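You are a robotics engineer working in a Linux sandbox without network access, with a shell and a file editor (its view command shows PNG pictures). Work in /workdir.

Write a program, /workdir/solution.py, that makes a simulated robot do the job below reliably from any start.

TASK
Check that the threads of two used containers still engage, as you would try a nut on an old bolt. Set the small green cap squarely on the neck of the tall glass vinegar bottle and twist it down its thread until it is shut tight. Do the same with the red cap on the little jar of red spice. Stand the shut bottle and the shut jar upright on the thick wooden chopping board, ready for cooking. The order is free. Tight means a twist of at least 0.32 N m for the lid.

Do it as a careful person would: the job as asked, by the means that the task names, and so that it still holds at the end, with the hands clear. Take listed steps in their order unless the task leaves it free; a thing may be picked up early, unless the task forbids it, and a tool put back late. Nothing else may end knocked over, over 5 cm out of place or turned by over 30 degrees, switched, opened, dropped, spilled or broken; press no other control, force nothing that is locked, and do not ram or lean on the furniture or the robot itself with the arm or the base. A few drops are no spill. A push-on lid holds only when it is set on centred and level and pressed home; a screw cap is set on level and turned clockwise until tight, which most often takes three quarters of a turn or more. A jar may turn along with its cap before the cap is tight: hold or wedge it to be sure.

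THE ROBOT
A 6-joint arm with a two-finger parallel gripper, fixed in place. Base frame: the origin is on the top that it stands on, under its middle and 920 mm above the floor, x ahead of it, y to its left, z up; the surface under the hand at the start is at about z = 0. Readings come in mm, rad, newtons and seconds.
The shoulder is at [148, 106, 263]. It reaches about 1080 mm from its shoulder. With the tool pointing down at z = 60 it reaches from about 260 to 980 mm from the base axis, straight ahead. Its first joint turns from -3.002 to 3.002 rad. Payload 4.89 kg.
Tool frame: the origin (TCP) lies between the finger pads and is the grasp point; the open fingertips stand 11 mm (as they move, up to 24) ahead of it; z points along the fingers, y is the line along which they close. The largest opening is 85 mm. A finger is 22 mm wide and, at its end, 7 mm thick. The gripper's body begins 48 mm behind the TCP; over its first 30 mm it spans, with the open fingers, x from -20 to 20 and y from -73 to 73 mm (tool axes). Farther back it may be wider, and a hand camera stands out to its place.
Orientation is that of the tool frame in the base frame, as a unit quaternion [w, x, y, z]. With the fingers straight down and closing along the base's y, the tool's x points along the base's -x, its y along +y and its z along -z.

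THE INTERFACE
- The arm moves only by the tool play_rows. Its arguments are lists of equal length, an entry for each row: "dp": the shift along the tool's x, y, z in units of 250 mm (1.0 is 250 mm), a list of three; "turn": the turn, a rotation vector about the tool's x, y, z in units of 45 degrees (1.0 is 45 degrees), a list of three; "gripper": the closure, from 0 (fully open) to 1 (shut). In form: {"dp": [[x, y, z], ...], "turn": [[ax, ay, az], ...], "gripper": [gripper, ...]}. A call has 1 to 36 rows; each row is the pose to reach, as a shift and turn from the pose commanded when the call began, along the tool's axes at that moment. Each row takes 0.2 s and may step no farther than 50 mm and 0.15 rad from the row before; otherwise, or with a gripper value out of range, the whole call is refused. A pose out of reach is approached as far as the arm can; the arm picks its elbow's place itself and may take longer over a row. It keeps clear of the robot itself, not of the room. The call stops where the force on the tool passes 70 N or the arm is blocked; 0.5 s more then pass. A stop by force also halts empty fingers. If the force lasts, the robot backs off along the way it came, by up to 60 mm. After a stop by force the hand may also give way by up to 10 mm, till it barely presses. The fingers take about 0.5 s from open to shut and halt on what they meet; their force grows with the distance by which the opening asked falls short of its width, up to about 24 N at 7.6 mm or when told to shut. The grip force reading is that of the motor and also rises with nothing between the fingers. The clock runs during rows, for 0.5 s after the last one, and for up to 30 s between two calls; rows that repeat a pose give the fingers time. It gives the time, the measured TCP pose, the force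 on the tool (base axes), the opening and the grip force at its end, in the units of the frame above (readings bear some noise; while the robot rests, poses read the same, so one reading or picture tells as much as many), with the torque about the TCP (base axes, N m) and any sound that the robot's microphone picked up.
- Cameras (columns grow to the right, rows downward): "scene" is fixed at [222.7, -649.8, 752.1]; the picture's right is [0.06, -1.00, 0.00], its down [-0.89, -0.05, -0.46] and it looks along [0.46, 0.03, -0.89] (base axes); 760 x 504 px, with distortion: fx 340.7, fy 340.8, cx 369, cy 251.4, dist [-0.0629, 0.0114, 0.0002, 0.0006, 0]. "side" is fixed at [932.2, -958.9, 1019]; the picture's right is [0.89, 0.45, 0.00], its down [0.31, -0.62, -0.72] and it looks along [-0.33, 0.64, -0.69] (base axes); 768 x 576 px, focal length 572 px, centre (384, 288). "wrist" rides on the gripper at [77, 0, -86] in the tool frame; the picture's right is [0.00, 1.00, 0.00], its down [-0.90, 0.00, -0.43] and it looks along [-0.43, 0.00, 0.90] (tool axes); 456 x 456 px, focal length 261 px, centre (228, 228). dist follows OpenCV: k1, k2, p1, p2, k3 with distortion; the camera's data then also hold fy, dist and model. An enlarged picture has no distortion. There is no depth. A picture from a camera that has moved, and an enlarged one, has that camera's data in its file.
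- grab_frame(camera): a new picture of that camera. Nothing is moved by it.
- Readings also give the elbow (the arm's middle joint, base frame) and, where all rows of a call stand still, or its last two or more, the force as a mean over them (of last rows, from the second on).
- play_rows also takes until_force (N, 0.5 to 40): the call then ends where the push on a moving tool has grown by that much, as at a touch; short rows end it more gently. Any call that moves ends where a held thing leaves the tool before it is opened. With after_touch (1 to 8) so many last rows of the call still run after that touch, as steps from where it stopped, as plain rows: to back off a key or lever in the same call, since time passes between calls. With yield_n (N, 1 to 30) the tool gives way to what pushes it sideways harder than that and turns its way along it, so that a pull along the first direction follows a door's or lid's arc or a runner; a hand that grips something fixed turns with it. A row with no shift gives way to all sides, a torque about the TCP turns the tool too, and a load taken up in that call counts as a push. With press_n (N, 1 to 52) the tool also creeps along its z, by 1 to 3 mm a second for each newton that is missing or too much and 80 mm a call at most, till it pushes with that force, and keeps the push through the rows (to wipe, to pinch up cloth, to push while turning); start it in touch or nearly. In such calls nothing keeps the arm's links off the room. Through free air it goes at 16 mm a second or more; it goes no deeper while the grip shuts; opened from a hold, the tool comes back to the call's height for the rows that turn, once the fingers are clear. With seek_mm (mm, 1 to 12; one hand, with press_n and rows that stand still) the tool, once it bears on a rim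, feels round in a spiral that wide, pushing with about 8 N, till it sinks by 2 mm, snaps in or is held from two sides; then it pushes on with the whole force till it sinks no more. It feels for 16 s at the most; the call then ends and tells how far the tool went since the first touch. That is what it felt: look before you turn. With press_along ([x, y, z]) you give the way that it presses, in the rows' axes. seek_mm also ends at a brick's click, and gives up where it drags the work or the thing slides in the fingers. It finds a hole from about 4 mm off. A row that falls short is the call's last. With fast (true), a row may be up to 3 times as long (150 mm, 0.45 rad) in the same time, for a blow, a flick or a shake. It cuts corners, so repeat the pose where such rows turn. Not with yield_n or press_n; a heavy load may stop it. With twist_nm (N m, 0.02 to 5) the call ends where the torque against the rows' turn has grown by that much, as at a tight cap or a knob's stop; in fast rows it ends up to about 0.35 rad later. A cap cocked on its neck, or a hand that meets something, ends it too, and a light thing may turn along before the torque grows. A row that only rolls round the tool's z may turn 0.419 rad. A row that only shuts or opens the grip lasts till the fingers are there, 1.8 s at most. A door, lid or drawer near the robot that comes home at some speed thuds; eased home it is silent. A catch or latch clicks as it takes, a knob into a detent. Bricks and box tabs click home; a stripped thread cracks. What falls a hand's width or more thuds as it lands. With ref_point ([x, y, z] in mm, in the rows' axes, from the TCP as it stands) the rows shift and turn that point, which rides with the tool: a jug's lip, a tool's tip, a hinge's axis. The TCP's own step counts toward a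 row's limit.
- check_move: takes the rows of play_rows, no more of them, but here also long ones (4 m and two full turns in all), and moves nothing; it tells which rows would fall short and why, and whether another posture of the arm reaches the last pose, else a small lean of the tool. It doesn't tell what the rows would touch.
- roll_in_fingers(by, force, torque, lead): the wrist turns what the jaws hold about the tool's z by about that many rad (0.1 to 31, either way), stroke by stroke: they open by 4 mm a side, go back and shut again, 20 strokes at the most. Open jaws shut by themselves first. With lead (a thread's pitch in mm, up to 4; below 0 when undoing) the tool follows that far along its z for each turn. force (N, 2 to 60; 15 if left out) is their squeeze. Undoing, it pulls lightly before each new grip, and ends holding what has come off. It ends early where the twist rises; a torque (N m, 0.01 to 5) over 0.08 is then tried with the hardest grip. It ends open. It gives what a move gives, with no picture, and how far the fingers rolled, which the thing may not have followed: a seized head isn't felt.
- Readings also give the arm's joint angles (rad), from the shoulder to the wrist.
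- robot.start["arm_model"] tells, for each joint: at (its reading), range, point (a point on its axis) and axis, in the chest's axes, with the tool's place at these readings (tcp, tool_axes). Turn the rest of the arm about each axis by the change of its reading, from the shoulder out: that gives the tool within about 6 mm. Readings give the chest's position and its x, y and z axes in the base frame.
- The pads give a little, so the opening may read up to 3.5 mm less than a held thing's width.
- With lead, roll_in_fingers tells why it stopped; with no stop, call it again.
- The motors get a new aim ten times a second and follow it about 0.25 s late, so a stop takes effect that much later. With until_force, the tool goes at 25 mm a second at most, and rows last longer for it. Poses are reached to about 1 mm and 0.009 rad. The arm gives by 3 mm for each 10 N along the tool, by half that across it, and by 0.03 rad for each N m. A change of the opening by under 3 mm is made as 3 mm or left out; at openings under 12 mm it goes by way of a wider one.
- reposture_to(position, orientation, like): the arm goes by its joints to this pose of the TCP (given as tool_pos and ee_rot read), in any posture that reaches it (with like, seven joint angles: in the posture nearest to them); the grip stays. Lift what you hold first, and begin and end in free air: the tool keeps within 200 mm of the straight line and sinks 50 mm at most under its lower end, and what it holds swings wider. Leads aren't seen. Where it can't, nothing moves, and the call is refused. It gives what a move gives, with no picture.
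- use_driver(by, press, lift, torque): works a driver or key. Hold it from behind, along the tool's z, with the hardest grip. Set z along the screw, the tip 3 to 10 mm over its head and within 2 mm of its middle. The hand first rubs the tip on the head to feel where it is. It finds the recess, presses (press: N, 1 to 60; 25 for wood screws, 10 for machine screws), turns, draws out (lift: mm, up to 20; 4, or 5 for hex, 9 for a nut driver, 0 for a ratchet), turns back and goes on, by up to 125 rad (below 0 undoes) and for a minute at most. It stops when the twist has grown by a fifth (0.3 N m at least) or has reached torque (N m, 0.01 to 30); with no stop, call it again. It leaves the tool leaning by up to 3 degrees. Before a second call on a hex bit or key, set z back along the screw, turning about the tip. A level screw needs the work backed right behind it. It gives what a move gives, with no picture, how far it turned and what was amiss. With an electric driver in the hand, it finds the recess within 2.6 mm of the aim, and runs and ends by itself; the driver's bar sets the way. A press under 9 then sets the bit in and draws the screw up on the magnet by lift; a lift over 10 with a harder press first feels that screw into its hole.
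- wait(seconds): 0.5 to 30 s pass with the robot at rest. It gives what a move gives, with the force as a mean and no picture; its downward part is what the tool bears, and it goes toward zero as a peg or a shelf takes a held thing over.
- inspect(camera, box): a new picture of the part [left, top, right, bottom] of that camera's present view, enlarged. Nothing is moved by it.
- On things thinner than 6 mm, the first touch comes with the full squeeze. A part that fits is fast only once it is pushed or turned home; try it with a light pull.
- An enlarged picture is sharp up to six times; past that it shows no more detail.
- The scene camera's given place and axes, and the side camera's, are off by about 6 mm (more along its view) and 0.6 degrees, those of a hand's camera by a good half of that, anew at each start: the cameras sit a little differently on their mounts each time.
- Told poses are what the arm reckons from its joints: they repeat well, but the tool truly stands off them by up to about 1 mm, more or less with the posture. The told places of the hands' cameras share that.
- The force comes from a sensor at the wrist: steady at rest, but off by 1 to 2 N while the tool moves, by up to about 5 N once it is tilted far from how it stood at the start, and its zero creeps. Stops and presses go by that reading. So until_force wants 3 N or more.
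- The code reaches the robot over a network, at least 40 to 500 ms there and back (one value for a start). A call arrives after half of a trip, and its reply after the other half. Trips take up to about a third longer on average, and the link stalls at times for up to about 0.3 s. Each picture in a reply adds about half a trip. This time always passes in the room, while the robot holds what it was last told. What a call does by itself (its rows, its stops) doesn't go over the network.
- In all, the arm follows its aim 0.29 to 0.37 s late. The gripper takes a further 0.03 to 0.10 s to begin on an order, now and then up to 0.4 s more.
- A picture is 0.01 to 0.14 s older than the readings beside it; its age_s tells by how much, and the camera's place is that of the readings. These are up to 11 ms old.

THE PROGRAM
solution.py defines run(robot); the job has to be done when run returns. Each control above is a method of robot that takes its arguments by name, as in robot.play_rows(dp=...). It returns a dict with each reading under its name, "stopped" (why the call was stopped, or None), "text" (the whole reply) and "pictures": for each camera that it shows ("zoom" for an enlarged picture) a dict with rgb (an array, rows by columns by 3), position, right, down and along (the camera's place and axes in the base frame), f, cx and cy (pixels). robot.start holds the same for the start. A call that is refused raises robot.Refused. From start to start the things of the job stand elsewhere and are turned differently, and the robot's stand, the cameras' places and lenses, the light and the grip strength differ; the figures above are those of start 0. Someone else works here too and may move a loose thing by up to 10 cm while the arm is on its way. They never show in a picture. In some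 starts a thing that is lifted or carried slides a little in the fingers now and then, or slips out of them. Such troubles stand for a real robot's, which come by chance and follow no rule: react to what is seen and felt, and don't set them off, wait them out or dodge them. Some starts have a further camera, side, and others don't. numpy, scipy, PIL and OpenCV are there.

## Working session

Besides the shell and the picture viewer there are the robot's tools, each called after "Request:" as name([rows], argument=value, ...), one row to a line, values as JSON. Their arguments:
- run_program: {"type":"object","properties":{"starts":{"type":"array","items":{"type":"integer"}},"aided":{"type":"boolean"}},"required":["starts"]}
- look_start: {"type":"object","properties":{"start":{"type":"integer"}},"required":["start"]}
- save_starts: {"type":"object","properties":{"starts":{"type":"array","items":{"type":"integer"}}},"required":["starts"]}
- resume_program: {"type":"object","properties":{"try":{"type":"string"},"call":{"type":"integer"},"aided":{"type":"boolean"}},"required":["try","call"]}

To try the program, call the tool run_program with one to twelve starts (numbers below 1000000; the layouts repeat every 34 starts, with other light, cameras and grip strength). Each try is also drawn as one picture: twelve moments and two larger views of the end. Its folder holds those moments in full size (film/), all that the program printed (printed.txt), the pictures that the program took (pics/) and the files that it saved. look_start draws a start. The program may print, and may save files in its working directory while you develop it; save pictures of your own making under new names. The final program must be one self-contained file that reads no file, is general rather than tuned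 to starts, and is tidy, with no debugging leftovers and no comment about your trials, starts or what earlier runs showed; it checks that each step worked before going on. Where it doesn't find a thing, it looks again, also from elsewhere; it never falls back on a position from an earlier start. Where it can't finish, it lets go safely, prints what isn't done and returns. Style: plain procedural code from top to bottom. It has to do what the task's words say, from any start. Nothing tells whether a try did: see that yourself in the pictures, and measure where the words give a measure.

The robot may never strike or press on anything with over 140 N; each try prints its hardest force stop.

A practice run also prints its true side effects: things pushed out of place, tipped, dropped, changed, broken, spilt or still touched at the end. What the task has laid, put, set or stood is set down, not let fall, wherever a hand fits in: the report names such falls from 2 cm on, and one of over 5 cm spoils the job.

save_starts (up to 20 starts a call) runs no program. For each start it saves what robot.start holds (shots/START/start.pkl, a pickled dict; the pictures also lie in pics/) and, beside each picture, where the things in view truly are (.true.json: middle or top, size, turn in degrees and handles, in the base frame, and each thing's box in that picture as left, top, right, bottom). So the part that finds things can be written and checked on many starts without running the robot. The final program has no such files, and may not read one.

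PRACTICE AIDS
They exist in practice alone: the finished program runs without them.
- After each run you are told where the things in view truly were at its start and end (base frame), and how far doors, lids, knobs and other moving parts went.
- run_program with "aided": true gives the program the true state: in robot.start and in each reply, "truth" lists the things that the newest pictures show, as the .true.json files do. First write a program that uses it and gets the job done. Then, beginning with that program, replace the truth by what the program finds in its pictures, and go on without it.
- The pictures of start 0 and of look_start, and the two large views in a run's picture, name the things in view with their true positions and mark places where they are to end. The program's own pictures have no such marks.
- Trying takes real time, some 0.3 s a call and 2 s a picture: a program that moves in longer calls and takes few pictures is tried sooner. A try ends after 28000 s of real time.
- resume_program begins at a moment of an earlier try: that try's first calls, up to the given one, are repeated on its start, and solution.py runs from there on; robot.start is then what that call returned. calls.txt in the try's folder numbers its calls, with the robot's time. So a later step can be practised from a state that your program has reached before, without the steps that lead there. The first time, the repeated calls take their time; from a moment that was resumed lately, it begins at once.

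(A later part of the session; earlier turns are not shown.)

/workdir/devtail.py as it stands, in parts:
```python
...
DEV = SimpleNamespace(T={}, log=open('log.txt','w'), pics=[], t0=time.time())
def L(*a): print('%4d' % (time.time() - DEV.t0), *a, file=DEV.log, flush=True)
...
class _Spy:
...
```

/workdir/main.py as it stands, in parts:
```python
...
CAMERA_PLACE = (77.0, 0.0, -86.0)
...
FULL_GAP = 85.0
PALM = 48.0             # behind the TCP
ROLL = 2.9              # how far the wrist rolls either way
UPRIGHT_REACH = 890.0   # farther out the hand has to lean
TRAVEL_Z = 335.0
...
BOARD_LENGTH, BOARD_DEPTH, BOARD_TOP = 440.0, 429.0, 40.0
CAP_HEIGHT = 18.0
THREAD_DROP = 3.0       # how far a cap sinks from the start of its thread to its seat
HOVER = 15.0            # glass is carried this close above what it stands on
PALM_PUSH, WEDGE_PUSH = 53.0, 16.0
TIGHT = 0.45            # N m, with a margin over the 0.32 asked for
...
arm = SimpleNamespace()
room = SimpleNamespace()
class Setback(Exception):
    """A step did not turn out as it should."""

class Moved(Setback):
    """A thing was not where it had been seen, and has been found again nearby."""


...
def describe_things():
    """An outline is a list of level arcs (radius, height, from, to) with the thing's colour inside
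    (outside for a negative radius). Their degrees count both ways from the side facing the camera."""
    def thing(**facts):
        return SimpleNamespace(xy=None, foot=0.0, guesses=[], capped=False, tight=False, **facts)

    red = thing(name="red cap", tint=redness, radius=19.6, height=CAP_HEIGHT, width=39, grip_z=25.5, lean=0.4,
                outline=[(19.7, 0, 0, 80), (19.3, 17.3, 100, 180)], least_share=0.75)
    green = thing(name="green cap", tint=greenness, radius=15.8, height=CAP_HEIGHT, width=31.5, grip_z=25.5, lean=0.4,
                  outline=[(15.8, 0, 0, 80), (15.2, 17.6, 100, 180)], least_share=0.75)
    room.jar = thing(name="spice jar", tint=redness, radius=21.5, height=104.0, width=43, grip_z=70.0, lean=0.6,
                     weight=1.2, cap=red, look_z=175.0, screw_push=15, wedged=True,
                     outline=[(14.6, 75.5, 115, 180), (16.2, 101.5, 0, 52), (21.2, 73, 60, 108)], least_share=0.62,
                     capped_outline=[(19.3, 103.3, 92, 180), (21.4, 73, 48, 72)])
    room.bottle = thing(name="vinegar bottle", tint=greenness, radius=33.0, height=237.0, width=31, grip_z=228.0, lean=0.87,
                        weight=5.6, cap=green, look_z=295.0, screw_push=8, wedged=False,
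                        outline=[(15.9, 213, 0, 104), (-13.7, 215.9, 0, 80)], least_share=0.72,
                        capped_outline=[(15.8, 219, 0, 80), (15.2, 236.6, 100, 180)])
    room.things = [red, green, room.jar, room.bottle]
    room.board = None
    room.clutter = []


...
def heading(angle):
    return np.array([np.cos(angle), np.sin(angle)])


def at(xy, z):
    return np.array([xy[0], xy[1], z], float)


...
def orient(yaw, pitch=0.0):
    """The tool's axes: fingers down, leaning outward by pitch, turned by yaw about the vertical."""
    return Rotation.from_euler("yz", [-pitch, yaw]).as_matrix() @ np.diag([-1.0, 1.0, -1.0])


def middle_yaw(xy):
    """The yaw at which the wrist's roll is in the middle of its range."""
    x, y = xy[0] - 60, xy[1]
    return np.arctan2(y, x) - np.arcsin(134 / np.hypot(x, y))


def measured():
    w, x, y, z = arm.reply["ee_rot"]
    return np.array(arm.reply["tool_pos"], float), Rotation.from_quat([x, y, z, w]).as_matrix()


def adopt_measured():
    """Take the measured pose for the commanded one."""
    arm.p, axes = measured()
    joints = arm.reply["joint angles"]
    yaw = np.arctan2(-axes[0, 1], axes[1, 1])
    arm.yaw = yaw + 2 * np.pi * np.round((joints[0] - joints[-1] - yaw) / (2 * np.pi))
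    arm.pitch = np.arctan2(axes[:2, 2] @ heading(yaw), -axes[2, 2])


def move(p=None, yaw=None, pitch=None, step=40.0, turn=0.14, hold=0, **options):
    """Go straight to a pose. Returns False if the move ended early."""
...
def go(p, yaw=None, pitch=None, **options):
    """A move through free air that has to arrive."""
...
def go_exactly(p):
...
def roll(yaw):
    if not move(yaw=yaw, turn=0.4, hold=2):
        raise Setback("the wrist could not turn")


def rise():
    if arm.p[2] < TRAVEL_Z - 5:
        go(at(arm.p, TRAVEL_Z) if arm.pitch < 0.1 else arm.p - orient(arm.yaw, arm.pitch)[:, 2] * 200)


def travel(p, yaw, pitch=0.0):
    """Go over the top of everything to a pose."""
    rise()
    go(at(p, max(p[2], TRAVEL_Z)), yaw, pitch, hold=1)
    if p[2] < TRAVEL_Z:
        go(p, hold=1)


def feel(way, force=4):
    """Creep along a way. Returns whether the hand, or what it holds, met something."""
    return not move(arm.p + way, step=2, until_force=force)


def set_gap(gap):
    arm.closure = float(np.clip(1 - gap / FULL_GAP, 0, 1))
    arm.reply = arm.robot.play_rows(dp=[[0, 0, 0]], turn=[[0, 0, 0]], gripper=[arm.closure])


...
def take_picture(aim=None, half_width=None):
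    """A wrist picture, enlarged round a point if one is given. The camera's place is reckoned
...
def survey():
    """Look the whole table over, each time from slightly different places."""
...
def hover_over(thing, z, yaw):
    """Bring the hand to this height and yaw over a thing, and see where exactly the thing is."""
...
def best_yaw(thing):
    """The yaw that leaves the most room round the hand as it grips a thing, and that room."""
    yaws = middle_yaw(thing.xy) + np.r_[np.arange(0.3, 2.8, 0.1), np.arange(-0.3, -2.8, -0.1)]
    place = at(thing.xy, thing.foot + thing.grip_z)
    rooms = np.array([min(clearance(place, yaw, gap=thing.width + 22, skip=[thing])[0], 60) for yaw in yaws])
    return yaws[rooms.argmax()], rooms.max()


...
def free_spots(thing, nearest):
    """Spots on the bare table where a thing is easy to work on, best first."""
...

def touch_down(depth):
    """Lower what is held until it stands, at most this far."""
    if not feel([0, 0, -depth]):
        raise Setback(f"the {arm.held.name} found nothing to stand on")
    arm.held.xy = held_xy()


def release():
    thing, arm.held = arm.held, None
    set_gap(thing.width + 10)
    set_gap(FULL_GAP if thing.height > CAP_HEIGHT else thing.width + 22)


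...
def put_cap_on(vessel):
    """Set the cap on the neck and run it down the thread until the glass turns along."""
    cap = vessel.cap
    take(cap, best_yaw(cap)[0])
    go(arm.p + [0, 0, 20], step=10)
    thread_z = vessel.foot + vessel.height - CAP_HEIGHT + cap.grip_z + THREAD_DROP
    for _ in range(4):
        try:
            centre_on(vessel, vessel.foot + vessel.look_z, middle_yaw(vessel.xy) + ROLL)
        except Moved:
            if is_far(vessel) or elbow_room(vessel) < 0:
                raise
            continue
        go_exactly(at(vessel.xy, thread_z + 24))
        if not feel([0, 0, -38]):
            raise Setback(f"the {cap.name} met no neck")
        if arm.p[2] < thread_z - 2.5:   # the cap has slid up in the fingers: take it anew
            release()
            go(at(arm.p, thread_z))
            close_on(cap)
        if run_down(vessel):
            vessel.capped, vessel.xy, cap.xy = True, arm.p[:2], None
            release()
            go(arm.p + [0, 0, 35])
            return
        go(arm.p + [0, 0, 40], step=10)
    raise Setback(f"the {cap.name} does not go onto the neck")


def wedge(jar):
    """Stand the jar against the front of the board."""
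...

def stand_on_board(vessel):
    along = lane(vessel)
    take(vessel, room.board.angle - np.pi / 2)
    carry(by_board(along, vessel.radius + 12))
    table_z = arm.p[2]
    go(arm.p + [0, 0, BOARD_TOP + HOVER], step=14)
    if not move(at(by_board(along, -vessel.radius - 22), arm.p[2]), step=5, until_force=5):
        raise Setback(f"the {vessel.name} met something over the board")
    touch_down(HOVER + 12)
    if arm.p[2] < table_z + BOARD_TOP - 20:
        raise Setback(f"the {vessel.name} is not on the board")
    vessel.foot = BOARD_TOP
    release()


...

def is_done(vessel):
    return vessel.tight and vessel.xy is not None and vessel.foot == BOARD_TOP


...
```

```bash
cd /workdir; cat > tl.py <<'E'
import sys,re,glob
def show(run,maxn=9,tail=99):
    n=0; cur=None
    for l in open(f'runs/{run}/log.txt'):
        if ' wedge true' in l: cur=[]; j=re.search(r'true \[([-\d.]+), ([-\d.]+)',l); j=(float(j[1]),float(j[2]))
        elif cur is not None and ' move ' in l:
            m=re.search(r'\[ *([-\d.]+) +([-\d.]+) +([-\d.]+) *\] yaw ([-\d.]+) F \[([-\d.]+), ([-\d.]+), ([-\d.]+)\] Mz ([-\d.]+).*turned (\d+)',l)
            if m: cur.append([float(x) for x in m.groups()])
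        elif cur is not None and ' tighten ' in l:
            c=cur[-tail:]
            print(run,'OK' if 'SETB' not in l else 'FAIL','n',len(cur),'off0 %.1f %.1f'%(cur[0][0]-j[0],cur[0][1]-j[1]),'offN %.1f %.1f'%(cur[-1][0]-j[0],cur[-1][1]-j[1]),'yaw %.2f'%cur[-1][3],'Fend',cur[-1][6],'| turned',int(cur[0][8]),int(cur[-1][8]),'| Mz',' '.join('%d'%(100*r[7]) for r in c[3:]))
            cur=None; n+=1
            if n>=maxn: break
for r in sys.argv[1:]:
    for d in sorted(glob.glob('runs/'+r)): show(d[5:])
E
python tl.py '020_start*' '018_start*'
```

```text
020_start10 OK n 32 off0 0.2 -0.6 offN 6.2 -3.3 yaw -2.68 Fend 54.2 | turned 246 270 | Mz 4 16 23 21 22 27 30 26 24 27 34 36 45 33 43 46 40 39 38 37 49 45 48 41 42 26 32 55 55
020_start11 OK n 24 off0 0.6 -0.2 offN 5.9 -2.5 yaw -1.98 Fend 52.2 | turned 246 269 | Mz -4 11 11 15 14 13 18 23 26 28 38 46 40 38 42 37 31 30 44 52 51
020_start15 FAIL n 6 off0 1.5 -0.6 offN 3.3 -2.5 yaw -0.53 Fend 7.0 | turned 245 249 | Mz 11 11 -2
020_start15 FAIL n 9 off0 1.7 0.1 offN 5.3 -2.4 yaw -0.75 Fend 6.1 | turned 250 256 | Mz 11 9 16 17 19 -1
020_start15 FAIL n 7 off0 1.4 0.7 offN 4.5 -1.2 yaw -0.54 Fend 6.7 | turned 256 256 | Mz 8 1 18 -2
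020_start15 FAIL n 4 off0 2.6 0.2 offN 5.3 -1.3 yaw -0.43 Fend 6.6 | turned 256 256 | Mz -2
020_start15 FAIL n 6 off0 2.5 0.6 offN 6.0 -1.5 yaw -0.59 Fend 7.6 | turned 256 257 | Mz 7 7 -1
020_start15 FAIL n 8 off0 3.4 -0.7 offN 6.6 -2.5 yaw -0.60 Fend 6.7 | turned 256 257 | Mz -2 12 14 11 1
020_start2 OK n 25 off0 1.9 -0.7 offN 6.8 -4.1 yaw -2.05 Fend 53.8 | turned 247 271 | Mz -1 15 9 28 20 19 21 19 28 21 28 44 40 51 48 41 42 35 34 30 47 53
020_start21 FAIL n 8 off0 1.9 -1.5 offN 4.7 -3.3 yaw -0.60 Fend 5.5 | turned 249 252 | Mz -8 12 1 5 -2
020_start21 FAIL n 9 off0 1.2 -1.6 offN 5.9 -4.3 yaw -0.71 Fend 5.9 | turned 252 256 | Mz -13 7 6 14 24 -4
020_start21 FAIL n 7 off0 0.3 -0.5 offN 4.3 -2.1 yaw -0.56 Fend 5.3 | turned 256 256 | Mz -4 14 11 2
020_start21 FAIL n 8 off0 1.7 -1.3 offN 5.3 -3.7 yaw -0.67 Fend 8.1 | turned 256 257 | Mz -6 12 13 11 -1
020_start21 FAIL n 7 off0 0.8 -1.1 offN 3.7 -2.4 yaw -0.56 Fend 4.8 | turned 257 257 | Mz -3 10 15 -2
020_start21 OK n 27 off0 -0.5 -0.5 offN 6.9 -2.5 yaw -2.20 Fend 53.8 | turned 257 271 | Mz -2 15 11 13 27 34 37 38 37 41 40 41 34 36 42 54 45 50 36 44 42 32 60 54
020_start22 OK n 25 off0 0.6 -0.2 offN 5.1 -2.8 yaw -2.13 Fend 53.1 | turned 247 271 | Mz 11 14 18 14 18 18 24 20 22 25 28 51 43 41 42 41 39 36 35 37 51 54
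020_start24 FAIL n 18 off0 1.8 -0.5 offN 5.5 -3.8 yaw -1.47 Fend 7.5 | turned 246 267 | Mz -4 6 12 16 23 19 23 27 24 24 20 35 41 39 1
020_start24 FAIL n 8 off0 1.2 -0.9 offN 5.0 -4.2 yaw -0.65 Fend 5.5 | turned 267 267 | Mz -6 10 8 7 0
020_start24 FAIL n 9 off0 0.6 -1.0 offN 4.4 -3.6 yaw -0.70 Fend 6.7 | turned 267 267 | Mz -8 7 11 24 25 1
020_start24 FAIL n 8 off0 0.4 -0.6 offN 4.6 -3.6 yaw -0.66 Fend 1.5 | turned 268 268 | Mz -4 4 12 9 -1
020_start24 FAIL n 8 off0 0.2 -1.4 offN 4.5 -3.4 yaw -0.63 Fend 7.2 | turned 268 268 | Mz -9 10 22 12 3
020_start24 OK n 25 off0 0.6 -0.7 offN 4.9 -4.6 yaw -1.97 Fend 46.5 | turned 267 270 | Mz -4 12 17 11 17 44 39 49 38 40 36 31 45 53 40 46 36 31 28 3 45 49
020_start3 FAIL n 7 off0 1.8 -1.4 offN 3.8 -2.9 yaw -0.55 Fend 4.4 | turned 247 251 | Mz -1 15 12 1
020_start3 FAIL n 7 off0 -0.5 -1.4 offN 3.0 -3.0 yaw -0.57 Fend 5.8 | turned 251 253 | Mz -2 12 12 1
020_start3 FAIL n 4 off0 0.6 -2.0 offN 3.2 -3.5 yaw -0.44 Fend 5.8 | turned 253 253 | Mz -3
020_start3 FAIL n 17 off0 1.1 -0.6 offN 5.7 -4.4 yaw -1.45 Fend 4.1 | turned 253 268 | Mz 7 17 22 27 30 31 33 34 28 20 39 45 44 2
020_start3 FAIL n 4 off0 0.7 -0.8 offN 1.8 -1.7 yaw -0.39 Fend 4.9 | turned 268 268 | Mz 1
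020_start3 OK n 17 off0 -1.4 -0.3 offN 3.9 -2.6 yaw -1.50 Fend 53.2 | turned 268 270 | Mz 20 31 18 19 33 50 53 52 48 38 40 37 52 55
020_start7 OK n 28 off0 -0.7 0.0 offN 4.0 -3.7 yaw -2.29 Fend 52.4 | turned 247 270 | Mz -6 8 11 17 33 30 28 37 31 32 30 32 33 42 44 46 50 51 43 46 30 28 54 52 51
020_start8 OK n 31 off0 0.5 -0.2 offN 5.3 -4.6 yaw -2.52 Fend 52.8 | turned 247 271 | Mz 0 14 17 15 17 17 20 18 31 32 41 44 42 44 45 44 43 37 33 49 54 50 46 48 41 38 56 56
020_start9 OK n 31 off0 0.4 -0.9 offN 5.5 -2.6 yaw -2.61 Fend 52.4 | turned 247 270 | Mz 11 25 24 22 27 27 21 23 23 28 39 38 44 45 44 40 38 31 37 55 54 49 39 31 40 42 70 50
018_start1 OK n 22 off0 -1.2 -0.2 offN 4.6 -2.1 yaw -1.81 Fend 53.7 | turned 247 270 | Mz -2 16 17 13 24 18 33 36 40 42 54 45 42 41 44 35 42 53 56
018_start11 OK n 30 off0 -1.0 0.0 offN 4.7 -2.1 yaw -2.45 Fend 54.2 | turned 246 271 | Mz 1 16 17 25 17 20 20 28 30 47 43 46 48 47 46 48 45 33 52 60 54 52 38 34 43 56 56
018_start15 OK n 28 off0 0.5 -0.6 offN 4.9 -3.7 yaw -2.37 Fend 50.3 | turned 246 271 | Mz 11 17 6 17 13 26 31 31 31 34 38 34 28 24 35 46 48 43 48 46 42 38 44 46 57
018_start2 OK n 23 off0 -3.0 -0.4 offN 2.8 -1.3 yaw -1.97 Fend 54.2 | turned 246 270 | Mz 14 13 32 35 35 30 30 28 31 36 46 51 49 47 49 53 46 44 43 56
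018_start22 OK n 24 off0 -1.6 -0.2 offN 3.4 -1.7 yaw -2.04 Fend 54.7 | turned 247 270 | Mz 10 13 20 27 33 27 33 33 26 34 31 40 49 50 55 42 47 47 42 45 49
018_start24 OK n 25 off0 -1.3 -0.3 offN 4.3 -1.0 yaw -2.05 Fend 54.3 | turned 247 270 | Mz -1 6 14 17 27 28 32 31 33 34 38 39 47 46 45 48 50 37 40 37 43 53
018_start31 OK n 19 off0 -3.6 0.0 offN 2.4 0.2 yaw -1.57 Fend 54.4 | turned 246 268 | Mz 0 14 15 20 30 35 35 52 44 42 44 43 42 38 52 57
018_start4 OK n 18 off0 -10.0 -1.1 offN -3.5 4.1 yaw -1.49 Fend 54.0 | turned 246 269 | Mz 3 26 28 28 35 41 46 52 49 49 41 60 63 71 64
018_start9 OK n 24 off0 -2.9 -0.2 offN 3.9 0.2 yaw -1.96 Fend 51.0 | turned 247 270 | Mz 2 14 20 27 30 35 34 37 37 31 34 50 49 48 52 51 49 45 42 38 48
```

```bash
cd /workdir
cat > exp1.py <<'E'

def run(robot):
    robot = _Spy(robot)
    arm.robot, arm.reply, arm.held = robot, robot.start, None
    arm.closure, arm.surveys, arm.camera_place = 0.0, 0, np.array(CAMERA_PLACE)
    adopt_measured(); arm.pitch = 0.0; describe_things(); DEV.limit = 1e9
    go(arm.p + [0, 0, 12]); take_picture()
    ims = []
    for off in [(2, 0), (-3, 1), (0, 2.5), (2, 0), (-6, 2)]:
        xy = np.array(DEV.T['red cap']['centre'][:2])
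        go(at(xy + off, 70)); roll(-np.pi / 2 + 1.2); go_exactly(at(xy + off, 68))
        f0, m0 = np.array(arm.reply['ft_force']), np.array(arm.reply['moment'])
        feel([0, 0, -19], force=5); inward = np.array([0, -1.])
        print('OFF', off, xy)
        for i in range(12):
            force = np.array(arm.reply["ft_force"]) - f0
            bearing = force[2] > PALM_PUSH - 6
            shift = at(inward * np.clip((WEDGE_PUSH + force[:2] @ inward) / 6, -1, 1) * bearing, -np.clip((PALM_PUSH - force[2]) / 3.2, -3, 6))
            ok = move(arm.p + shift, yaw=arm.yaw - 0.08 * bearing, turn=0.04, step=3)
            p, A = measured(); F = np.array(arm.reply['ft_force']) - f0; Mo = (np.array(arm.reply['moment']) - m0) * 1000
            palm = p - 48 * A[:, 2]; Mp = Mo - np.cross(palm - p, F)
            print(' %.2f palm' % arm.yaw, palm[:2] - xy, 'tilt', np.degrees(A[:2, 2]), 'F', F, 'cop', A[:2, :2].T @ np.array([-Mp[1], Mp[0]]) / F[2], 'Mz %.2f' % (Mp[2] / 1000), 'cap', np.array(DEV.T['red cap']['centre'][:2]) - xy, 'jar', np.array(DEV.T['spice jar']['centre'][:2]) - xy, '' if ok else 'STOP')
            if i == 4 and len(ims) < 2: ims.append(take_picture(palm, 45)['rgb'])
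            if not ok: break
        move(arm.p + [0, 0, 30], step=8); adopt_measured(); arm.pitch = 0.0
    cv2.imwrite('palm.png', np.hstack(ims)[..., ::-1])
E
cat > mke <<'E'
#!/bin/bash
cd /workdir; cat main.py devtail.py $1 > solution.py; python -c "import solution"
E
chmod +x mke; ./mke exp1.py
```

```text
(no output)
```

Request:
resume_program(try="020_start3", call=82, aided=true)

```text
start 3: the program ran to its end; ended at 245 s after 93 calls; force stops 2, the hardest at 73 N; side effects: none; picture: runs/021_start3/film.png
truly, at the start (base frame, mm): vinegar bottle middle [922.0, -94.0, 117.0], turned 154.0 degrees; spice jar middle [425.0, -10.0, 50.0], turned -149.0 degrees; chopping board middle [372.0, -460.0, 20.0], turned 180.0 degrees; lid middle [480.0, -100.0, 9.0], turned 180.0 degrees; peeled potato middle [519.0, -340.0, 63.0], turned -161.0 degrees
truly, at the end (base frame, mm): vinegar bottle middle [922.0, -94.0, 117.0], turned 154.0 degrees; spice jar middle [424.0, -224.0, 50.0], turned 61.0 degrees; chopping board middle [371.0, -461.0, 20.0], turned -180.0 degrees; lid middle [424.0, -224.0, 95.0], turned -175.0 degrees; peeled potato middle [518.0, -342.0, 63.0], turned -161.0 degrees; glass water bowl middle [381.0, -461.0, 83.0], turned -180.0 degrees; lid middle [730.0, -100.0, 9.0], turned 180.0 degrees; potato middle [34.0, -375.0, 72.0], turned 136.0 degrees; potato middle [45.0, -448.0, 88.0], turned -85.0 degrees
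truly, parts that move: cloth drawer slides from 0 (shut) to 350 (open) mm: 0 at the start, 0 to 0 on the way, 0 at the end
cap [ 0. -1.] jar [0. 0.] 
 -0.37 palm [ 3.8 -0.1] tilt [ 0.4 -1. ] F [-2.2  6.2 48.7] cop [2.5 6. ] Mz 0.00 cap [ 1. -1.] jar [ 0. -1.] 
 -0.45 palm [ 4.2 -0.5] tilt [ 0.5 -1. ] F [-0.7  9.3 51.7] cop [2.7 6.9] Mz 0.11 cap [ 1. -1.] jar [ 1. -1.] 
 -0.53 palm [ 4.9 -0.5] tilt [ 0.4 -1.3] F [ 2.  11.2 53.8] cop [3.7 7.7] Mz 0.15 cap [ 2. -1.] jar [ 2. -1.] 
 -0.61 palm [ 5.4 -1. ] tilt [ 0.4 -1.1] F [ 4.  12.9 51.3] cop [3.  8.2] Mz 0.18 cap [ 2. -1.] jar [ 2. -1.] 
 -0.69 palm [ 6.  -1.4] tilt [ 0.3 -1.2] F [ 5.5 13.5 53.8] cop [2.6 7. ] Mz 0.16 cap [ 3. -1.] jar [ 3. -1.] 
 -0.77 palm [ 6.4 -2. ] tilt [ 0.4 -1.3] F [ 6.1 12.6 52.8] cop [2.7 7.6] Mz 0.16 cap [ 3. -2.] jar [ 3. -1.] 
 -0.85 palm [ 7.  -2.5] tilt [ 0.3 -1.3] F [ 6.8 12.9 52.8] cop [3.1 8.2] Mz 0.24 cap [ 4. -2.] jar [ 4. -1.] 
 -0.93 palm [ 7.4 -2.4] tilt [ 0.2 -1.5] F [ 8.8 15.  53.6] cop [3.7 6.6] Mz 0.36 cap [ 4. -1.] jar [ 4. -1.] 
 -1.01 palm [ 7.5 -2.5] tilt [ 0.2 -1.4] F [ 8.6 14.4 52.9] cop [4. 6.] Mz 0.39 cap [ 4. -1.] jar [ 5. -1.] 
 -1.09 palm [ 7.5 -2.6] tilt [ 0.2 -1.5] F [ 9.1 14.4 53.1] cop [4.3 7.4] Mz 0.39 cap [ 5. -1.] jar [ 5. -1.] 
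OFF (-6, 2) [ 419. -223.]
 -0.37 palm [-5.8  2.4] tilt [ 0.2 -0.9] F [-2.1  1.9 16.3] cop [ 3.3 10.5] Mz -0.00 cap [1. 0.] jar [0. 0.] 
 -0.37 palm [-5.8  1.9] tilt [ 0.3 -0.9] F [-2.9  5.5 31.1] cop [2.8 6.2] Mz 0.03 cap [ 1. -1.] jar [ 0. -1.] 
 -0.37 palm [-5.3  1.8] tilt [ 0.5 -1. ] F [-5.2  7.8 48.2] cop [3.4 5. ] Mz 0.01 cap [ 1. -1.] jar [ 1. -1.] 
 -0.45 palm [-4.5  2.3] tilt [ 0.5 -1.4] F [-2.6 10.5 51.1] cop [2.5 6. ] Mz 0.36 cap [ 2. -1.] jar [ 2. -1.] 
 -0.53 palm [-3.6  2.5] tilt [ 0.3 -1.5] F [-0.2 17.6 55.2] cop [2.1 7.6] Mz 0.32 cap [ 2. -1.] jar [ 2. -1.] 
 -0.61 palm [-3.   2.8] tilt [ 0.5 -1.5] F [ 3.1 14.4 51.6] cop [2.7 8.9] Mz 0.41 cap [ 3. -1.] jar [ 3. -1.] 
 -0.69 palm [-2.   3.1] tilt [ 0.3 -1.7] F [ 3.8 16.  53.7] cop [1.  8.5] Mz 0.35 cap [ 3. -1.] jar [ 4. -1.] 
 -0.77 palm [-1.9  2.6] tilt [ 0.4 -1.5] F [ 7.3 16.3 54.1] cop [ 1.8 10.6] Mz 0.42 cap [ 3. -2.] jar [ 4. -2.] 
 -0.85 palm [-1.4  2.8] tilt [ 0.3 -1.6] F [ 7.7 17.1 52.8] cop [ 2.  10.9] Mz 0.59 cap [ 4. -2.] jar [ 4. -2.] 
 -0.93 palm [-1.2  2.9] tilt [ 0.4 -1.6] F [10.6 18.3 53.4] cop [ 2.3 10. ] Mz 0.61 cap [ 4. -2.] jar [ 4. -2.] 
 -1.01 palm [-1.   3.4] tilt [ 0.4 -1.8] F [10.6 15.3 50.1] cop [ 3.1 10.5] Mz 0.54 cap [ 3. -2.] jar [ 4. -2.] 
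 -1.09 palm [-0.6  3.1] tilt [ 0.2 -1.7] F [11.4 18.3 53.8] cop [3.6 9.2] Mz 0.53 cap [ 3. -3.] jar [ 4. -2.]
```

```bash
cd /workdir; head -38 runs/021_start3/printed.txt | sed -E 's/\. / /g; s/\.\]/]/g; s/ +/ /g; s/\[ /[/g'
```

```text
OFF (2, 0) [407 -224]
 -0.38 palm [2.5 -0.6] tilt [0.6 -0.5] F [-1.7 0.3 15.9] cop [1.9 2.5] Mz -0.01 cap [1 0] jar [1 0] 
 -0.38 palm [2.6 -1.2] tilt [0.8 -0.6] F [-2 2.1 29.7] cop [-0 1.3] Mz -0.02 cap [1 0] jar [1 0] 
 -0.38 palm [3.2 -1.6] tilt [1.1 -1 ] F [-4.6 5 46.7] cop [-0.4 2 ] Mz -0.04 cap [2 0] jar [1 0] 
 -0.38 palm [3.3 -1.5] tilt [1.2 -1.2] F [-4.8 4.5 51.5] cop [0.5 1.2] Mz -0.04 cap [2 0] jar [1 0] 
 -0.46 palm [3.8 -1.8] tilt [1.1 -1.3] F [-2.3 7.3 55 ] cop [0.4 1.6] Mz 0.06 cap [2 -1] jar [2 0] 
 -0.54 palm [4.2 -2.1] tilt [1.1 -1.2] F [-1.5 8.9 52.6] cop [0 2.2] Mz 0.09 cap [3 -1] jar [2 0] 
 -0.60 palm [4.2 -2.1] tilt [1 -1.5] F [-0.6 2 3.7] cop [18.1 14.3] Mz -0.02 cap [3 -1] jar [3 0] STOP
OFF (-3, 1) [409 -223]
 -0.37 palm [-1.7 1.1] tilt [0.1 -0.5] F [-1.5 2.8 16.9] cop [4.3 9.6] Mz 0.02 cap [1 0] jar [1 0] 
 -0.37 palm [-2 1] tilt [0.3 -0.8] F [-0.5 3 27.9] cop [-5.1 2.2] Mz 0.00 cap [1 0] jar [1 0] 
 -0.37 palm [-1.6 0.8] tilt [0.7 -0.8] F [-2.9 4.1 41.2] cop [-2.5 2 ] Mz 0.01 cap [1 -1] jar [1 0] 
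 -0.37 palm [-1.5 0.5] tilt [0.8 -1 ] F [0.2 4.9 45.8] cop [0.5 2.4] Mz 0.00 cap [1 -1] jar [1 -1] 
 -0.37 palm [-0.8 0.3] tilt [1 -0.9] F [-1.7 3.3 9.3] cop [12.9 11.3] Mz -0.02 cap [1 -1] jar [1 -1] STOP
OFF (0, 2.5) [410 -223]
 -0.37 palm [0.6 2.9] tilt [0.2 -1 ] F [-1.6 2.6 16.7] cop [2.6 9.3] Mz 0.02 cap [0 -1] jar [0 -1] 
 -0.37 palm [0.7 2.9] tilt [0.2 -1.2] F [-1.7 4.5 31.8] cop [1.5 8.6] Mz 0.01 cap [0 -1] jar [0 -1] 
 -0.37 palm [1.3 3 ] tilt [0.6 -1.3] F [-4.7 8.5 48.2] cop [1.4 5.2] Mz -0.05 cap [1 -1] jar [0 -1] 
 -0.45 palm [1.9 2.8] tilt [0.5 -1.3] F [-1.4 10.4 51 ] cop [1 6.1] Mz 0.12 cap [1 -1] jar [1 -1] 
 -0.53 palm [2.7 2.4] tilt [0.4 -1.5] F [0.8 13.9 54.1] cop [2.4 7.5] Mz 0.12 cap [2 -1] jar [2 -1] 
 -0.61 palm [3.6 1.9] tilt [0.6 -1.5] F [2 14.3 53.6] cop [1.8 6.8] Mz 0.16 cap [2 -1] jar [2 -1] 
 -0.69 palm [3.8 1.8] tilt [0.6 -1.5] F [5 13.3 53.6] cop [2.7 8.8] Mz 0.20 cap [2 -1] jar [2 -1] 
 -0.77 palm [4.3 1.4] tilt [0.4 -1.5] F [6.4 13.1 50.8] cop [3.5 9 ] Mz 0.21 cap [3 -2] jar [3 -1] 
 -0.85 palm [4.3 0.7] tilt [0.5 -1.2] F [8.2 12.4 53.1] cop [5.3 6.5] Mz 0.26 cap [3 -2] jar [3 -1] 
 -0.93 palm [4.7 0.7] tilt [0.3 -1.5] F [9.2 15.9 53 ] cop [2.3 10 ] Mz 0.36 cap [3 -2] jar [3 -1] 
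 -1.01 palm [5 0.8] tilt [0.3 -1.4] F [12.6 14.6 52.1] cop [3 8.3] Mz 0.44 cap [3 -2] jar [3 -1] 
 -1.09 palm [5.7 0.9] tilt [0.2 -1.7] F [10.8 17.4 53 ] cop [2.6 8.9] Mz 0.53 cap [3 -1] jar [4 -1] 
OFF (2, 0) [414 -223]
 -0.37 palm [2.9 0.6] tilt [-0 -0.8] F [0.4 3.4 17.6] cop [1 10.1] Mz -0.02 cap [0 0] jar [0 0] 
 -0.37 palm [3.3 0.3] tilt [0.2 -1 ] F [-1.4 4 32.1] cop [2.4 7.6] Mz -0.02 cap [0 -1] jar [0 0] 
 -0.37 palm [3.8 -0.1] tilt [0.4 -1 ] F [-2.2 6.2 48.7] cop [2.5 6 ] Mz 0.00 cap [1 -1] jar [0 -1] 
 -0.45 palm [4.2 -0.5] tilt [0.5 -1 ] F [-0.7 9.3 51.7] cop [2.7 6.9] Mz 0.11 cap [1 -1] jar [1 -1] 
 -0.53 palm [4.9 -0.5] tilt [0.4 -1.3] F [2 11.2 53.8] cop [3.7 7.7] Mz 0.15 cap [2 -1] jar [2 -1] 
 -0.61 palm [5.4 -1 ] tilt [0.4 -1.1] F [4 12.9 51.3] cop [3 8.2] Mz 0.18 cap [2 -1] jar [2 -1] 
 -0.69 palm [6 -1.4] tilt [0.3 -1.2] F [5.5 13.5 53.8] cop [2.6 7 ] Mz 0.16 cap [3 -1] jar [3 -1] 
 -0.77 palm [6.4 -2 ] tilt [0.4 -1.3] F [6.1 12.6 52.8] cop [2.7 7.6] Mz 0.16 cap [3 -2] jar [3 -1] 
 -0.85 palm [7 -2.5] tilt [0.3 -1.3] F [6.8 12.9 52.8] cop [3.1 8.2] Mz 0.24 cap [4 -2] jar [4 -1] 
 -0.93 palm [7.4 -2.4] tilt [0.2 -1.5] F [8.8 15 53.6] cop [3.7 6.6] Mz 0.36 cap [4 -1] jar [4 -1] 
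```

View /workdir/runs/021_start3/palm.png

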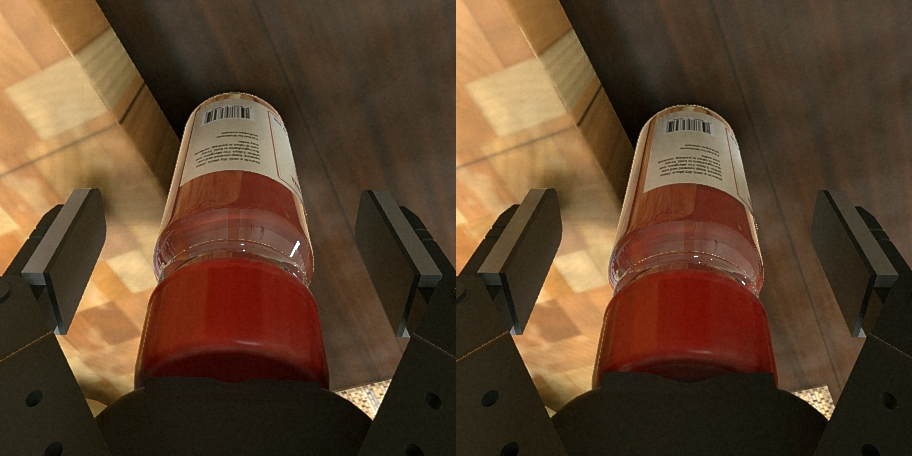

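```bash
cd /workdir; python - <<'E'
s=open('main.py').read()
def rep(a,b,n=1):
    global s
    assert s.count(a)==n,(a,s.count(a)); s=s.replace(a,b)
def fn(name,nxt,new):
    global s
    a=s.index('def %s('%name); b=s.index(nxt,a+5); s=s[:a]+new.strip('\n')+'\n\n\n'+s[b:]
rep('''    arm.p, axes = measured()
    joints = arm.reply["joint angles"]
''','''    arm.p, arm.axes = measured()
    axes, joints = arm.axes, arm.reply["joint angles"]
''')
fn('move','def go(','''
def move(p=None, yaw=None, pitch=None, step=40.0, turn=0.14, hold=0, cant=(0, 0, 0), **options):
    """Go straight to a pose, turned further by the small rotation vector cant. Returns False if
    the move ended early."""
    begin = np.r_[arm.p, arm.yaw, arm.pitch]
    end = np.r_[arm.p if p is None else p, arm.yaw if yaw is None else yaw, arm.pitch if pitch is None else pitch]
    change = end - begin
    count = int(np.ceil(max(1, np.linalg.norm(change[:3]) / step, np.linalg.norm(change[3:]) / turn)))
    rows = [begin + change * min(1, (i + 1) / count) for i in range(count + hold)]
    per_call = min(36, int(3 / turn))
    for first in range(0, len(rows), per_call):
        part = rows[first:first + per_call]
        frames = [Rotation.from_rotvec(cant).as_matrix() @ orient(*row[3:]) for row in part]
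        arm.reply = arm.robot.play_rows(
            dp=[(arm.axes.T @ (row[:3] - arm.p) / 250).tolist() for row in part],
            turn=[(Rotation.from_matrix(arm.axes.T @ frame).as_rotvec() / (np.pi / 4)).tolist() for frame in frames],
            gripper=[arm.closure] * len(part), **options)
        arm.p, (arm.yaw, arm.pitch), arm.axes = part[-1][:3], part[-1][3:], frames[-1]
        if arm.reply["stopped"] or "out of reach" in arm.reply["text"]:
            adopt_measured()
            if arm.held and "left the tool" in arm.reply["text"]:
                raise Setback(f"the {arm.held.name} slipped out of the fingers")
            return False
    return True
''')
open('main.py','w').write(s)
e=open('exp1.py').read()
e=e.replace("for off in [(2, 0), (-3, 1), (0, 2.5), (2, 0), (-6, 2)]:","for off, tl in [((1, 0), (-.9, -1.)), ((1, 0), (0, -2.)), ((2, -1), (-.9, -1.)), ((0, 0), (-1.5, -2.))]:\n        cant = np.radians([tl[1], -tl[0], 0])")
e=e.replace("go_exactly(at(xy + off, 68))","go_exactly(at(xy + off, 68)); move(arm.p + at(48 * np.radians(tl), 0), cant=cant, hold=2)")
e=e.replace("feel([0, 0, -19], force=5);","move(arm.p + [0, 0, -19], step=2, until_force=5, cant=cant); arm.pitch = 0.0; v = room.jar; v.rel0 = -149 + 0 if 0 else 0;")
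e=e.replace("turn=0.04, step=3)","turn=0.04, step=3, cant=cant)").replace("range(12)","range(20 if off == (1, 0) and tl[0] else 10)")
e=e.replace("'' if ok else 'STOP')","(DEV.T['spice jar']['yaw'] - DEV.T['red cap']['yaw']) % 360, '' if ok else 'STOP')").replace("print('OFF', off, xy)","print('OFF', off, tl, xy)")
e=e.replace("            if i == 4 and len(ims) < 2: ims.append(take_picture(palm, 45)['rgb'])\n","").replace("    cv2.imwrite('palm.png', np.hstack(ims)[..., ::-1])\n","")
e=e.replace("            print(' %.2f palm'","            L(' %.2f palm'").replace("print('OFF'","L('OFF'")
open('exp1.py','w').write(e)
E
./mke exp1.py
```

```text
(no output)
```

Request:
resume_program(try="020_start3", call=82, aided=true)

```text
start 3: the program ran to its end; ended at 216 s after 68 calls; force stops 2, the hardest at 70 N; side effects: none; picture: runs/022_start3/film.png
truly, at the start (base frame, mm): vinegar bottle middle [922.0, -94.0, 117.0], turned 154.0 degrees; spice jar middle [425.0, -10.0, 50.0], turned -149.0 degrees; chopping board middle [372.0, -460.0, 20.0], turned 180.0 degrees; lid middle [480.0, -100.0, 9.0], turned 180.0 degrees; peeled potato middle [519.0, -340.0, 63.0], turned -161.0 degrees
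truly, at the end (base frame, mm): vinegar bottle middle [922.0, -94.0, 117.0], turned 154.0 degrees; spice jar middle [417.0, -223.0, 50.0], turned 105.0 degrees; chopping board middle [372.0, -460.0, 20.0], turned -180.0 degrees; lid middle [417.0, -223.0, 95.0], turned -121.0 degrees; peeled potato middle [519.0, -340.0, 63.0], turned -161.0 degrees; glass water bowl middle [382.0, -460.0, 83.0], turned -180.0 degrees; lid middle [730.0, -100.0, 9.0], turned 180.0 degrees; potato middle [34.0, -375.0, 72.0], turned 136.0 degrees; potato middle [45.0, -448.0, 88.0], turned -85.0 degrees
truly, parts that move: cloth drawer slides from 0 (shut) to 350 (open) mm: 0 at the start, 0 to 0 on the way, 0 at the end
```

```bash
cd /workdir; ./lg 3 'palm|OFF' | sed -E 's/^ *[0-9]+ //; s/\. / /g; s/\.\]/]/g; s/ +/ /g; s/\[ /[/g; s/ jar \[[^]]*\]//'
```

```text
OFF (1, 0) (-0.9, -1) [407 -224]
-0.37 palm [1.7 -0.3] tilt [-0.3 -1.2] F [0.8 1.7 15.3] cop [-4.7 12.1] Mz 0.02 cap [1 1] 213 
-0.37 palm [1.9 -0.6] tilt [-0.3 -1.2] F [-2 5.8 34.2] cop [7.1 12.7] Mz 0.02 cap [1 0] 213 
-0.37 palm [2.1 -1.2] tilt [0.2 -1.5] F [0 6 42.5] cop [-5.1 7.9] Mz 0.01 cap [1 0] 213 
-0.37 palm [2.4 -1.3] tilt [0.3 -1.7] F [-0.2 6.1 47 ] cop [-3.7 7.5] Mz -0.01 cap [2 0] 212 
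-0.37 palm [2 -1.2] tilt [0.4 -1.6] F [-0.5 5.7 29.1] cop [6.2 12.5] Mz 0.01 cap [1 0] 213 STOP
OFF (1, 0) (0, -2) [407 -224]
-0.38 palm [1.9 -1 ] tilt [0 -1.8] F [-2 2.9 16.4] cop [3.4 19.3] Mz 0.03 cap [1 0] 212 
-0.38 palm [1.9 -1.2] tilt [0.4 -1.7] F [-1.6 4.4 30.2] cop [1.1 17.6] Mz 0.03 cap [1 0] 212 
-0.38 palm [2.5 -1.3] tilt [0.6 -1.7] F [-3.4 7.3 48.8] cop [3 14.4] Mz 0.02 cap [1 0] 212 
-0.46 palm [2.5 -1.7] tilt [0.7 -1.9] F [-2.6 11.1 51.9] cop [4.1 13.4] Mz 0.15 cap [1 0] 215 
-0.54 palm [2.6 -1.4] tilt [0.8 -2.2] F [-1.7 11.4 51.5] cop [6.2 13.4] Mz 0.19 cap [2 0] 219 
-0.62 palm [2.7 -1.6] tilt [0.7 -2 ] F [-0.5 13.9 54.4] cop [6.2 13.4] Mz 0.24 cap [2 0] 221 
-0.70 palm [3.1 -1.6] tilt [0.8 -2.3] F [-0.4 16.6 55 ] cop [6.3 13.5] Mz 0.24 cap [2 0] 223 
-0.78 palm [3.2 -1.7] tilt [0.7 -2.3] F [1.4 12.1 52.1] cop [7.3 13.5] Mz 0.26 cap [3 0] 225 
-0.86 palm [3.6 -1.8] tilt [0.7 -2.4] F [3.6 14.3 50.4] cop [7.5 12.8] Mz 0.30 cap [3 0] 225 
-0.94 palm [3.9 -2 ] tilt [0.6 -2.5] F [4.6 15 53.9] cop [9.7 9 ] Mz 0.27 cap [4 0] 225 
OFF (2, -1) (-0.9, -1) [411 -223]
-0.38 palm [2.2 -1.7] tilt [-0.7 -1 ] F [1.1 3.8 16.6] cop [-2 13.6] Mz 0.02 cap [1 0] 224 
-0.38 palm [2.7 -1.7] tilt [-0.6 -1.1] F [-0.8 5.3 36 ] cop [3.3 10.1] Mz 0.02 cap [1 0] 224 
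-0.38 palm [2.9 -2.1] tilt [-0.4 -1.1] F [-3.2 7.3 48.9] cop [4.1 13 ] Mz 0.03 cap [1 0] 224 
-0.46 palm [3.1 -3.1] tilt [-0.4 -1.2] F [-0.6 8.4 51.4] cop [5.3 10.2] Mz 0.09 cap [1 -1] 224 
-0.54 palm [3.6 -3.5] tilt [-0.4 -1.1] F [0.7 7.7 46.4] cop [4.3 10.7] Mz 0.17 cap [2 -1] 225 
-0.53 palm [3.7 -4.3] tilt [-0.3 -1.1] F [0.5 1.6 3.5] cop [20.9 -7.8] Mz 0.01 cap [2 -2] 225 STOP
OFF (0, 0) (-1.5, -2) [413 -223]
-0.37 palm [0.2 0.1] tilt [-1.1 -2 ] F [-0.9 3.2 16.4] cop [3.4 16 ] Mz -0.00 cap [0 -1] 225 
-0.37 palm [0.6 0 ] tilt [-0.8 -1.9] F [-1.4 5 31.1] cop [5.1 15.2] Mz -0.02 cap [0 -1] 225 
-0.37 palm [1.6 -0.5] tilt [-0.6 -1.8] F [-0.4 4.5 47.8] cop [0.6 13.8] Mz -0.02 cap [1 -1] 225 
-0.45 palm [1.5 0 ] tilt [-0.3 -2 ] F [-0.7 8.8 51.3] cop [1.6 12.3] Mz 0.17 cap [1 -1] 225 
-0.53 palm [2.3 -0.4] tilt [-0.5 -2.2] F [-1.7 11.1 53.6] cop [4 13] Mz 0.21 cap [2 -1] 224 
-0.61 palm [2.6 -0.5] tilt [-0.5 -2.4] F [1.2 17.7 56.7] cop [1.9 13.7] Mz 0.27 cap [2 -1] 226 
-0.69 palm [3 -0.2] tilt [-0.5 -2.2] F [3.2 12.7 50.7] cop [2.3 14.9] Mz 0.24 cap [2 -1] 226 
-0.77 palm [3.2 -0.7] tilt [-0.4 -2.2] F [6.3 14.4 49.6] cop [4.3 14.7] Mz 0.22 cap [3 -1] 226 
-0.85 palm [3.8 -1.2] tilt [-0.6 -2.2] F [5.1 14 54.1] cop [3.9 14.9] Mz 0.24 cap [3 -1] 226 
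-0.93 palm [4.3 -1.7] tilt [-0.6 -2.3] F [7.2 14.9 54.8] cop [5.4 14 ] Mz 0.22 cap [4 -2] 226 
```

```bash
cd /workdir; python - <<'E'
s=open('main.py').read()
def rep(a,b,n=1):
    global s
    assert s.count(a)==n,(a,s.count(a)); s=s.replace(a,b)
def fn(name,nxt,new):
    global s
    a=s.index('def %s('%name); b=s.index(nxt,a+5); s=s[:a]+new.strip('\n')+'\n\n\n'+s[b:]
rep("weight=1.2","weight=1.5"); rep("weight=5.6","weight=7.3")
rep("PALM_PUSH, WEDGE_PUSH = 53.0, 16.0","PALM_PUSH, WEDGE_PUSH = 51.0, 16.0\nPALM_CANT = 0.035       # the palm bears on the side of the cap away from the board, so the jar cannot tip")
rep('''class Moved(Setback):
    """A thing was not where it had been seen, and has been found again nearby."""''','''class Hitch(Setback):
    """A setback after which it is still known where everything stands."""''')
s=s.replace("Moved","Hitch")
fn('tighten','def stand_on_board','''
def twist_with_palm(vessel, inward):
    """Press the palm on the cap, push the vessel inward and turn. Returns whether the twist was
    high again and again; a single high reading may be a corner of the glass catching."""
    cant, palm_z = PALM_CANT * at([inward[1], -inward[0]], 0), vessel.foot + vessel.height - PALM
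    move(at(vessel.xy + PALM * PALM_CANT * inward, palm_z + 12), step=20, hold=2, cant=cant)
    idle_force, idle_twist, last_yaw = np.array(arm.reply["ft_force"]), arm.reply["moment"][2], arm.yaw - 3.0
    if move(arm.p - [0, 0, 19], step=2, until_force=5, cant=cant) or arm.p[2] < palm_z - 2.2:
        vessel.capped = False
        raise Setback(f"there is no cap on the {vessel.name}")
    if arm.p[2] > palm_z + 6:
        raise Setback(f"the cap of the {vessel.name} sits too high")

    twists, stops = [], 0
    for _ in range(70):
        force = np.array(arm.reply["ft_force"]) - idle_force
        bearing = force[2] > PALM_PUSH - 6
        shift = at(inward * np.clip((WEDGE_PUSH + force[:2] @ inward) / 6, -1, 1) * bearing,
                   -np.clip((PALM_PUSH - force[2]) / 3.2, -3, 6))
        if not move(arm.p + shift, arm.yaw - 0.08 * bearing, 0.0, turn=0.04, step=3, cant=cant):
            stops += 1
        elif bearing:
            twists.append(arm.reply["moment"][2] - idle_twist)
        high = np.flatnonzero(np.array(twists) > TIGHT)
        if len(high) >= 3 and high[-1] - high[0] >= (8 if vessel.wedged else 2):
            return True
        if stops > 4 or arm.yaw < last_yaw:
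            break
    return False


def tighten(vessel):
    if vessel.wedged:
        wedge(vessel)
        go(arm.p + [0, 0, 12])
        roll(room.board.angle - np.pi / 2 + 1.3)
    else:
        set_gap(FULL_GAP)
        vessel.xy = hover_over(vessel, vessel.foot + vessel.height + 40, middle_yaw(vessel.xy) + 1.5)
    vessel.tight = twist_with_palm(vessel, -heading(room.board.angle + np.pi / 2) * vessel.wedged)
    go(arm.p + [0, 0, 40], pitch=0.0, step=8)
    if not vessel.tight:
        raise Hitch(f"the cap of the {vessel.name} is not tight yet")
''')
rep("if not feel([0, 0, -38]):","if not feel([0, 0, -48]):")
fn('let_go','def is_done','''
def feel_for_cap(vessel):
    """A cap that was lost over its vessel may have fallen onto the neck."""
    top_z = vessel.foot + vessel.height + FINGERTIP
    set_gap(0)
    go(at(vessel.xy, top_z + 22), hold=1)
    if feel([0, 0, -23]) and arm.p[2] < top_z + THREAD_DROP + 3:
        vessel.capped, vessel.cap.xy = True, None


def let_go():
    """Free the hand: glass is stood down where it is, a cap is laid on a free spot."""
    thing = arm.held
    if thing and (arm.reply["finger_gap"] < thing.width - 8 or "left the tool" in arm.reply["text"]):
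        arm.held = None
        for vessel in (room.jar, room.bottle):
            if vessel.cap is thing and vessel.xy is not None and np.linalg.norm(vessel.xy - arm.p[:2]) < 12:
                rise()
                feel_for_cap(vessel)
        set_gap(FULL_GAP)
    elif thing and thing.height > CAP_HEIGHT:
        feel([0, 0, -BOARD_TOP - 3 * HOVER])
        release()
    elif thing:
        rise()
        if room.jar.xy is None or room.bottle.xy is None:
            survey()
        thing.xy, thing.foot = next(iter(free_spots(thing, 400)), thing.xy), 0.0
        travel(at(thing.xy, TRAVEL_Z - 60), best_yaw(thing)[0])
        touch_down(TRAVEL_Z - 70, step=5)
        release()
    rise()
''')
rep('''def feel(way, force=4):''','''def feel(way, force=4, step=2):''')
rep("return not move(arm.p + way, step=2, until_force=force)","return not move(arm.p + way, step=step, until_force=force)")
rep('''def touch_down(depth):''','''def touch_down(depth, step=2):''')
rep("if not feel([0, 0, -depth]):","if not feel([0, 0, -depth], step=step):")
rep("PALM = 48.0             # behind the TCP\n","PALM = 48.0             # behind the TCP\nFINGERTIP = 24.0        # ahead of the TCP, with the fingers shut\n")
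open('main.py','w').write(s)
E
grep -n "feel True" runs/020_start*/log.txt | awk '{print $7}' | tr -d ']' | awk '$1>50&&$1<60 || $1>180&&$1<196' | sort -n | tr '\n' ' '; grep -h -B1 -E "move \[.*F \[.*, 1[0-9]\.[0-9]\] Mz" runs/020_start*/log.txt | grep feel | grep -E " 18[0-9]" | cut -c1-60 | head -12; grep -h -E "run_down|green cap gap" runs/020_start{11,9,22}/log.txt | cut -c1-130; ./lg 11 'feel|close_on'| cut -c1-90 | head -24
```

```text
52.1 187.6 187.7 188.4  203 63 run_down True true [574.0, -186.0, 50.0] t0 cap [574.0, -186.0, 95.0] t0 turned 246
 582 154 close_on green cap gap 31.3 f 43.0 p [779.8 -99.6  25.6] true [780.0, -100.0, 9.0] t0
 653 173 run_down True true [791.0, -10.0, 117.0] t0 cap [791.0, -10.0, 228.0] t0 turned 258
 191 53 run_down True true [498.0, 81.0, 50.0] t0 cap [498.0, 81.0, 95.0] t0 turned 247
 787 170 close_on green cap gap 31.2 f 24.6 p [780.5 -49.5  25.6] true [780.0, -50.0, 9.0] t0
 942 189 run_down True true [588.0, -50.0, 117.0] t0 cap [588.0, -50.0, 228.0] t0 turned 251
 173 54 run_down True true [756.0, -162.0, 50.0] t0 cap [756.0, -162.0, 95.0] t0 turned 247
 575 155 close_on green cap gap 31.1 f 23.1 p [730.6 -98.6  25.2] true [730.0, -99.0, 9.0] t0
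 638 172 run_down True true [851.0, -8.0, 117.0] t0 cap [851.0, -8.0, 228.0] t0 turned 260
 100 39 close_on red cap gap 38.9 f 43 p [530.1 -99.7 25.2] true [530, -100, 9] t0
 162 55 feel True [573. -184.7 111.6] F [0.5, 0.2, 0.4]
 174 60 close_on red cap gap 38.9 f 42.1 p [572.9 -184.6 114.3] true [573, -185, 98] t0
 236 77 close_on spice jar gap 42.4 f 42.3 p [573.4 -185.3 70.2] true [573, -186, 50] t0 c
 260 82 feel True [467. -198.5 70.5] F [0.1, 0.2, 0]
 271 84 feel True [466.5 -223.5 72.9] F [0.5, 2.1, -2.2]
 276 85 feel True [466.7 -223.6 70.5] F [0.3, 1.4, -0.2]
 304 91 feel True [467.1 -223.9 55.3] F [-0.2, 0.5, 0.9]
 499 125 close_on spice jar gap 42.9 f 43.1 p [477.7 -222.9 70.3] true [478, -223, 50] t0 
 512 128 feel True [457.8 -211.3 70.3] F [-0.1, 0.5, -0.3]
 532 131 feel True [457. -288.8 110. ] F [0.2, 1.1, 0]
 582 154 close_on green cap gap 31.3 f 43 p [779.8 -99.6 25.6] true [780, -100, 9] t0
 628 170 feel True [789.2 -8.3 247.1] F [0.5, 0.6, 0.2]
 675 185 feel True [789. -12. 188.1] F [0, 0.7, 0.5]
 727 213 close_on vinegar bottle gap 31.3 f 42.6 p [795.4 -11.2 228.3] true [795, -14, 117
 841 226 feel True [346.6 -200.7 228.3] F [-0.1, 0.6, -6.1]
 872 229 feel True [347.1 -299.7 268.5] F [-0.2, 0.4, -6.6]
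```

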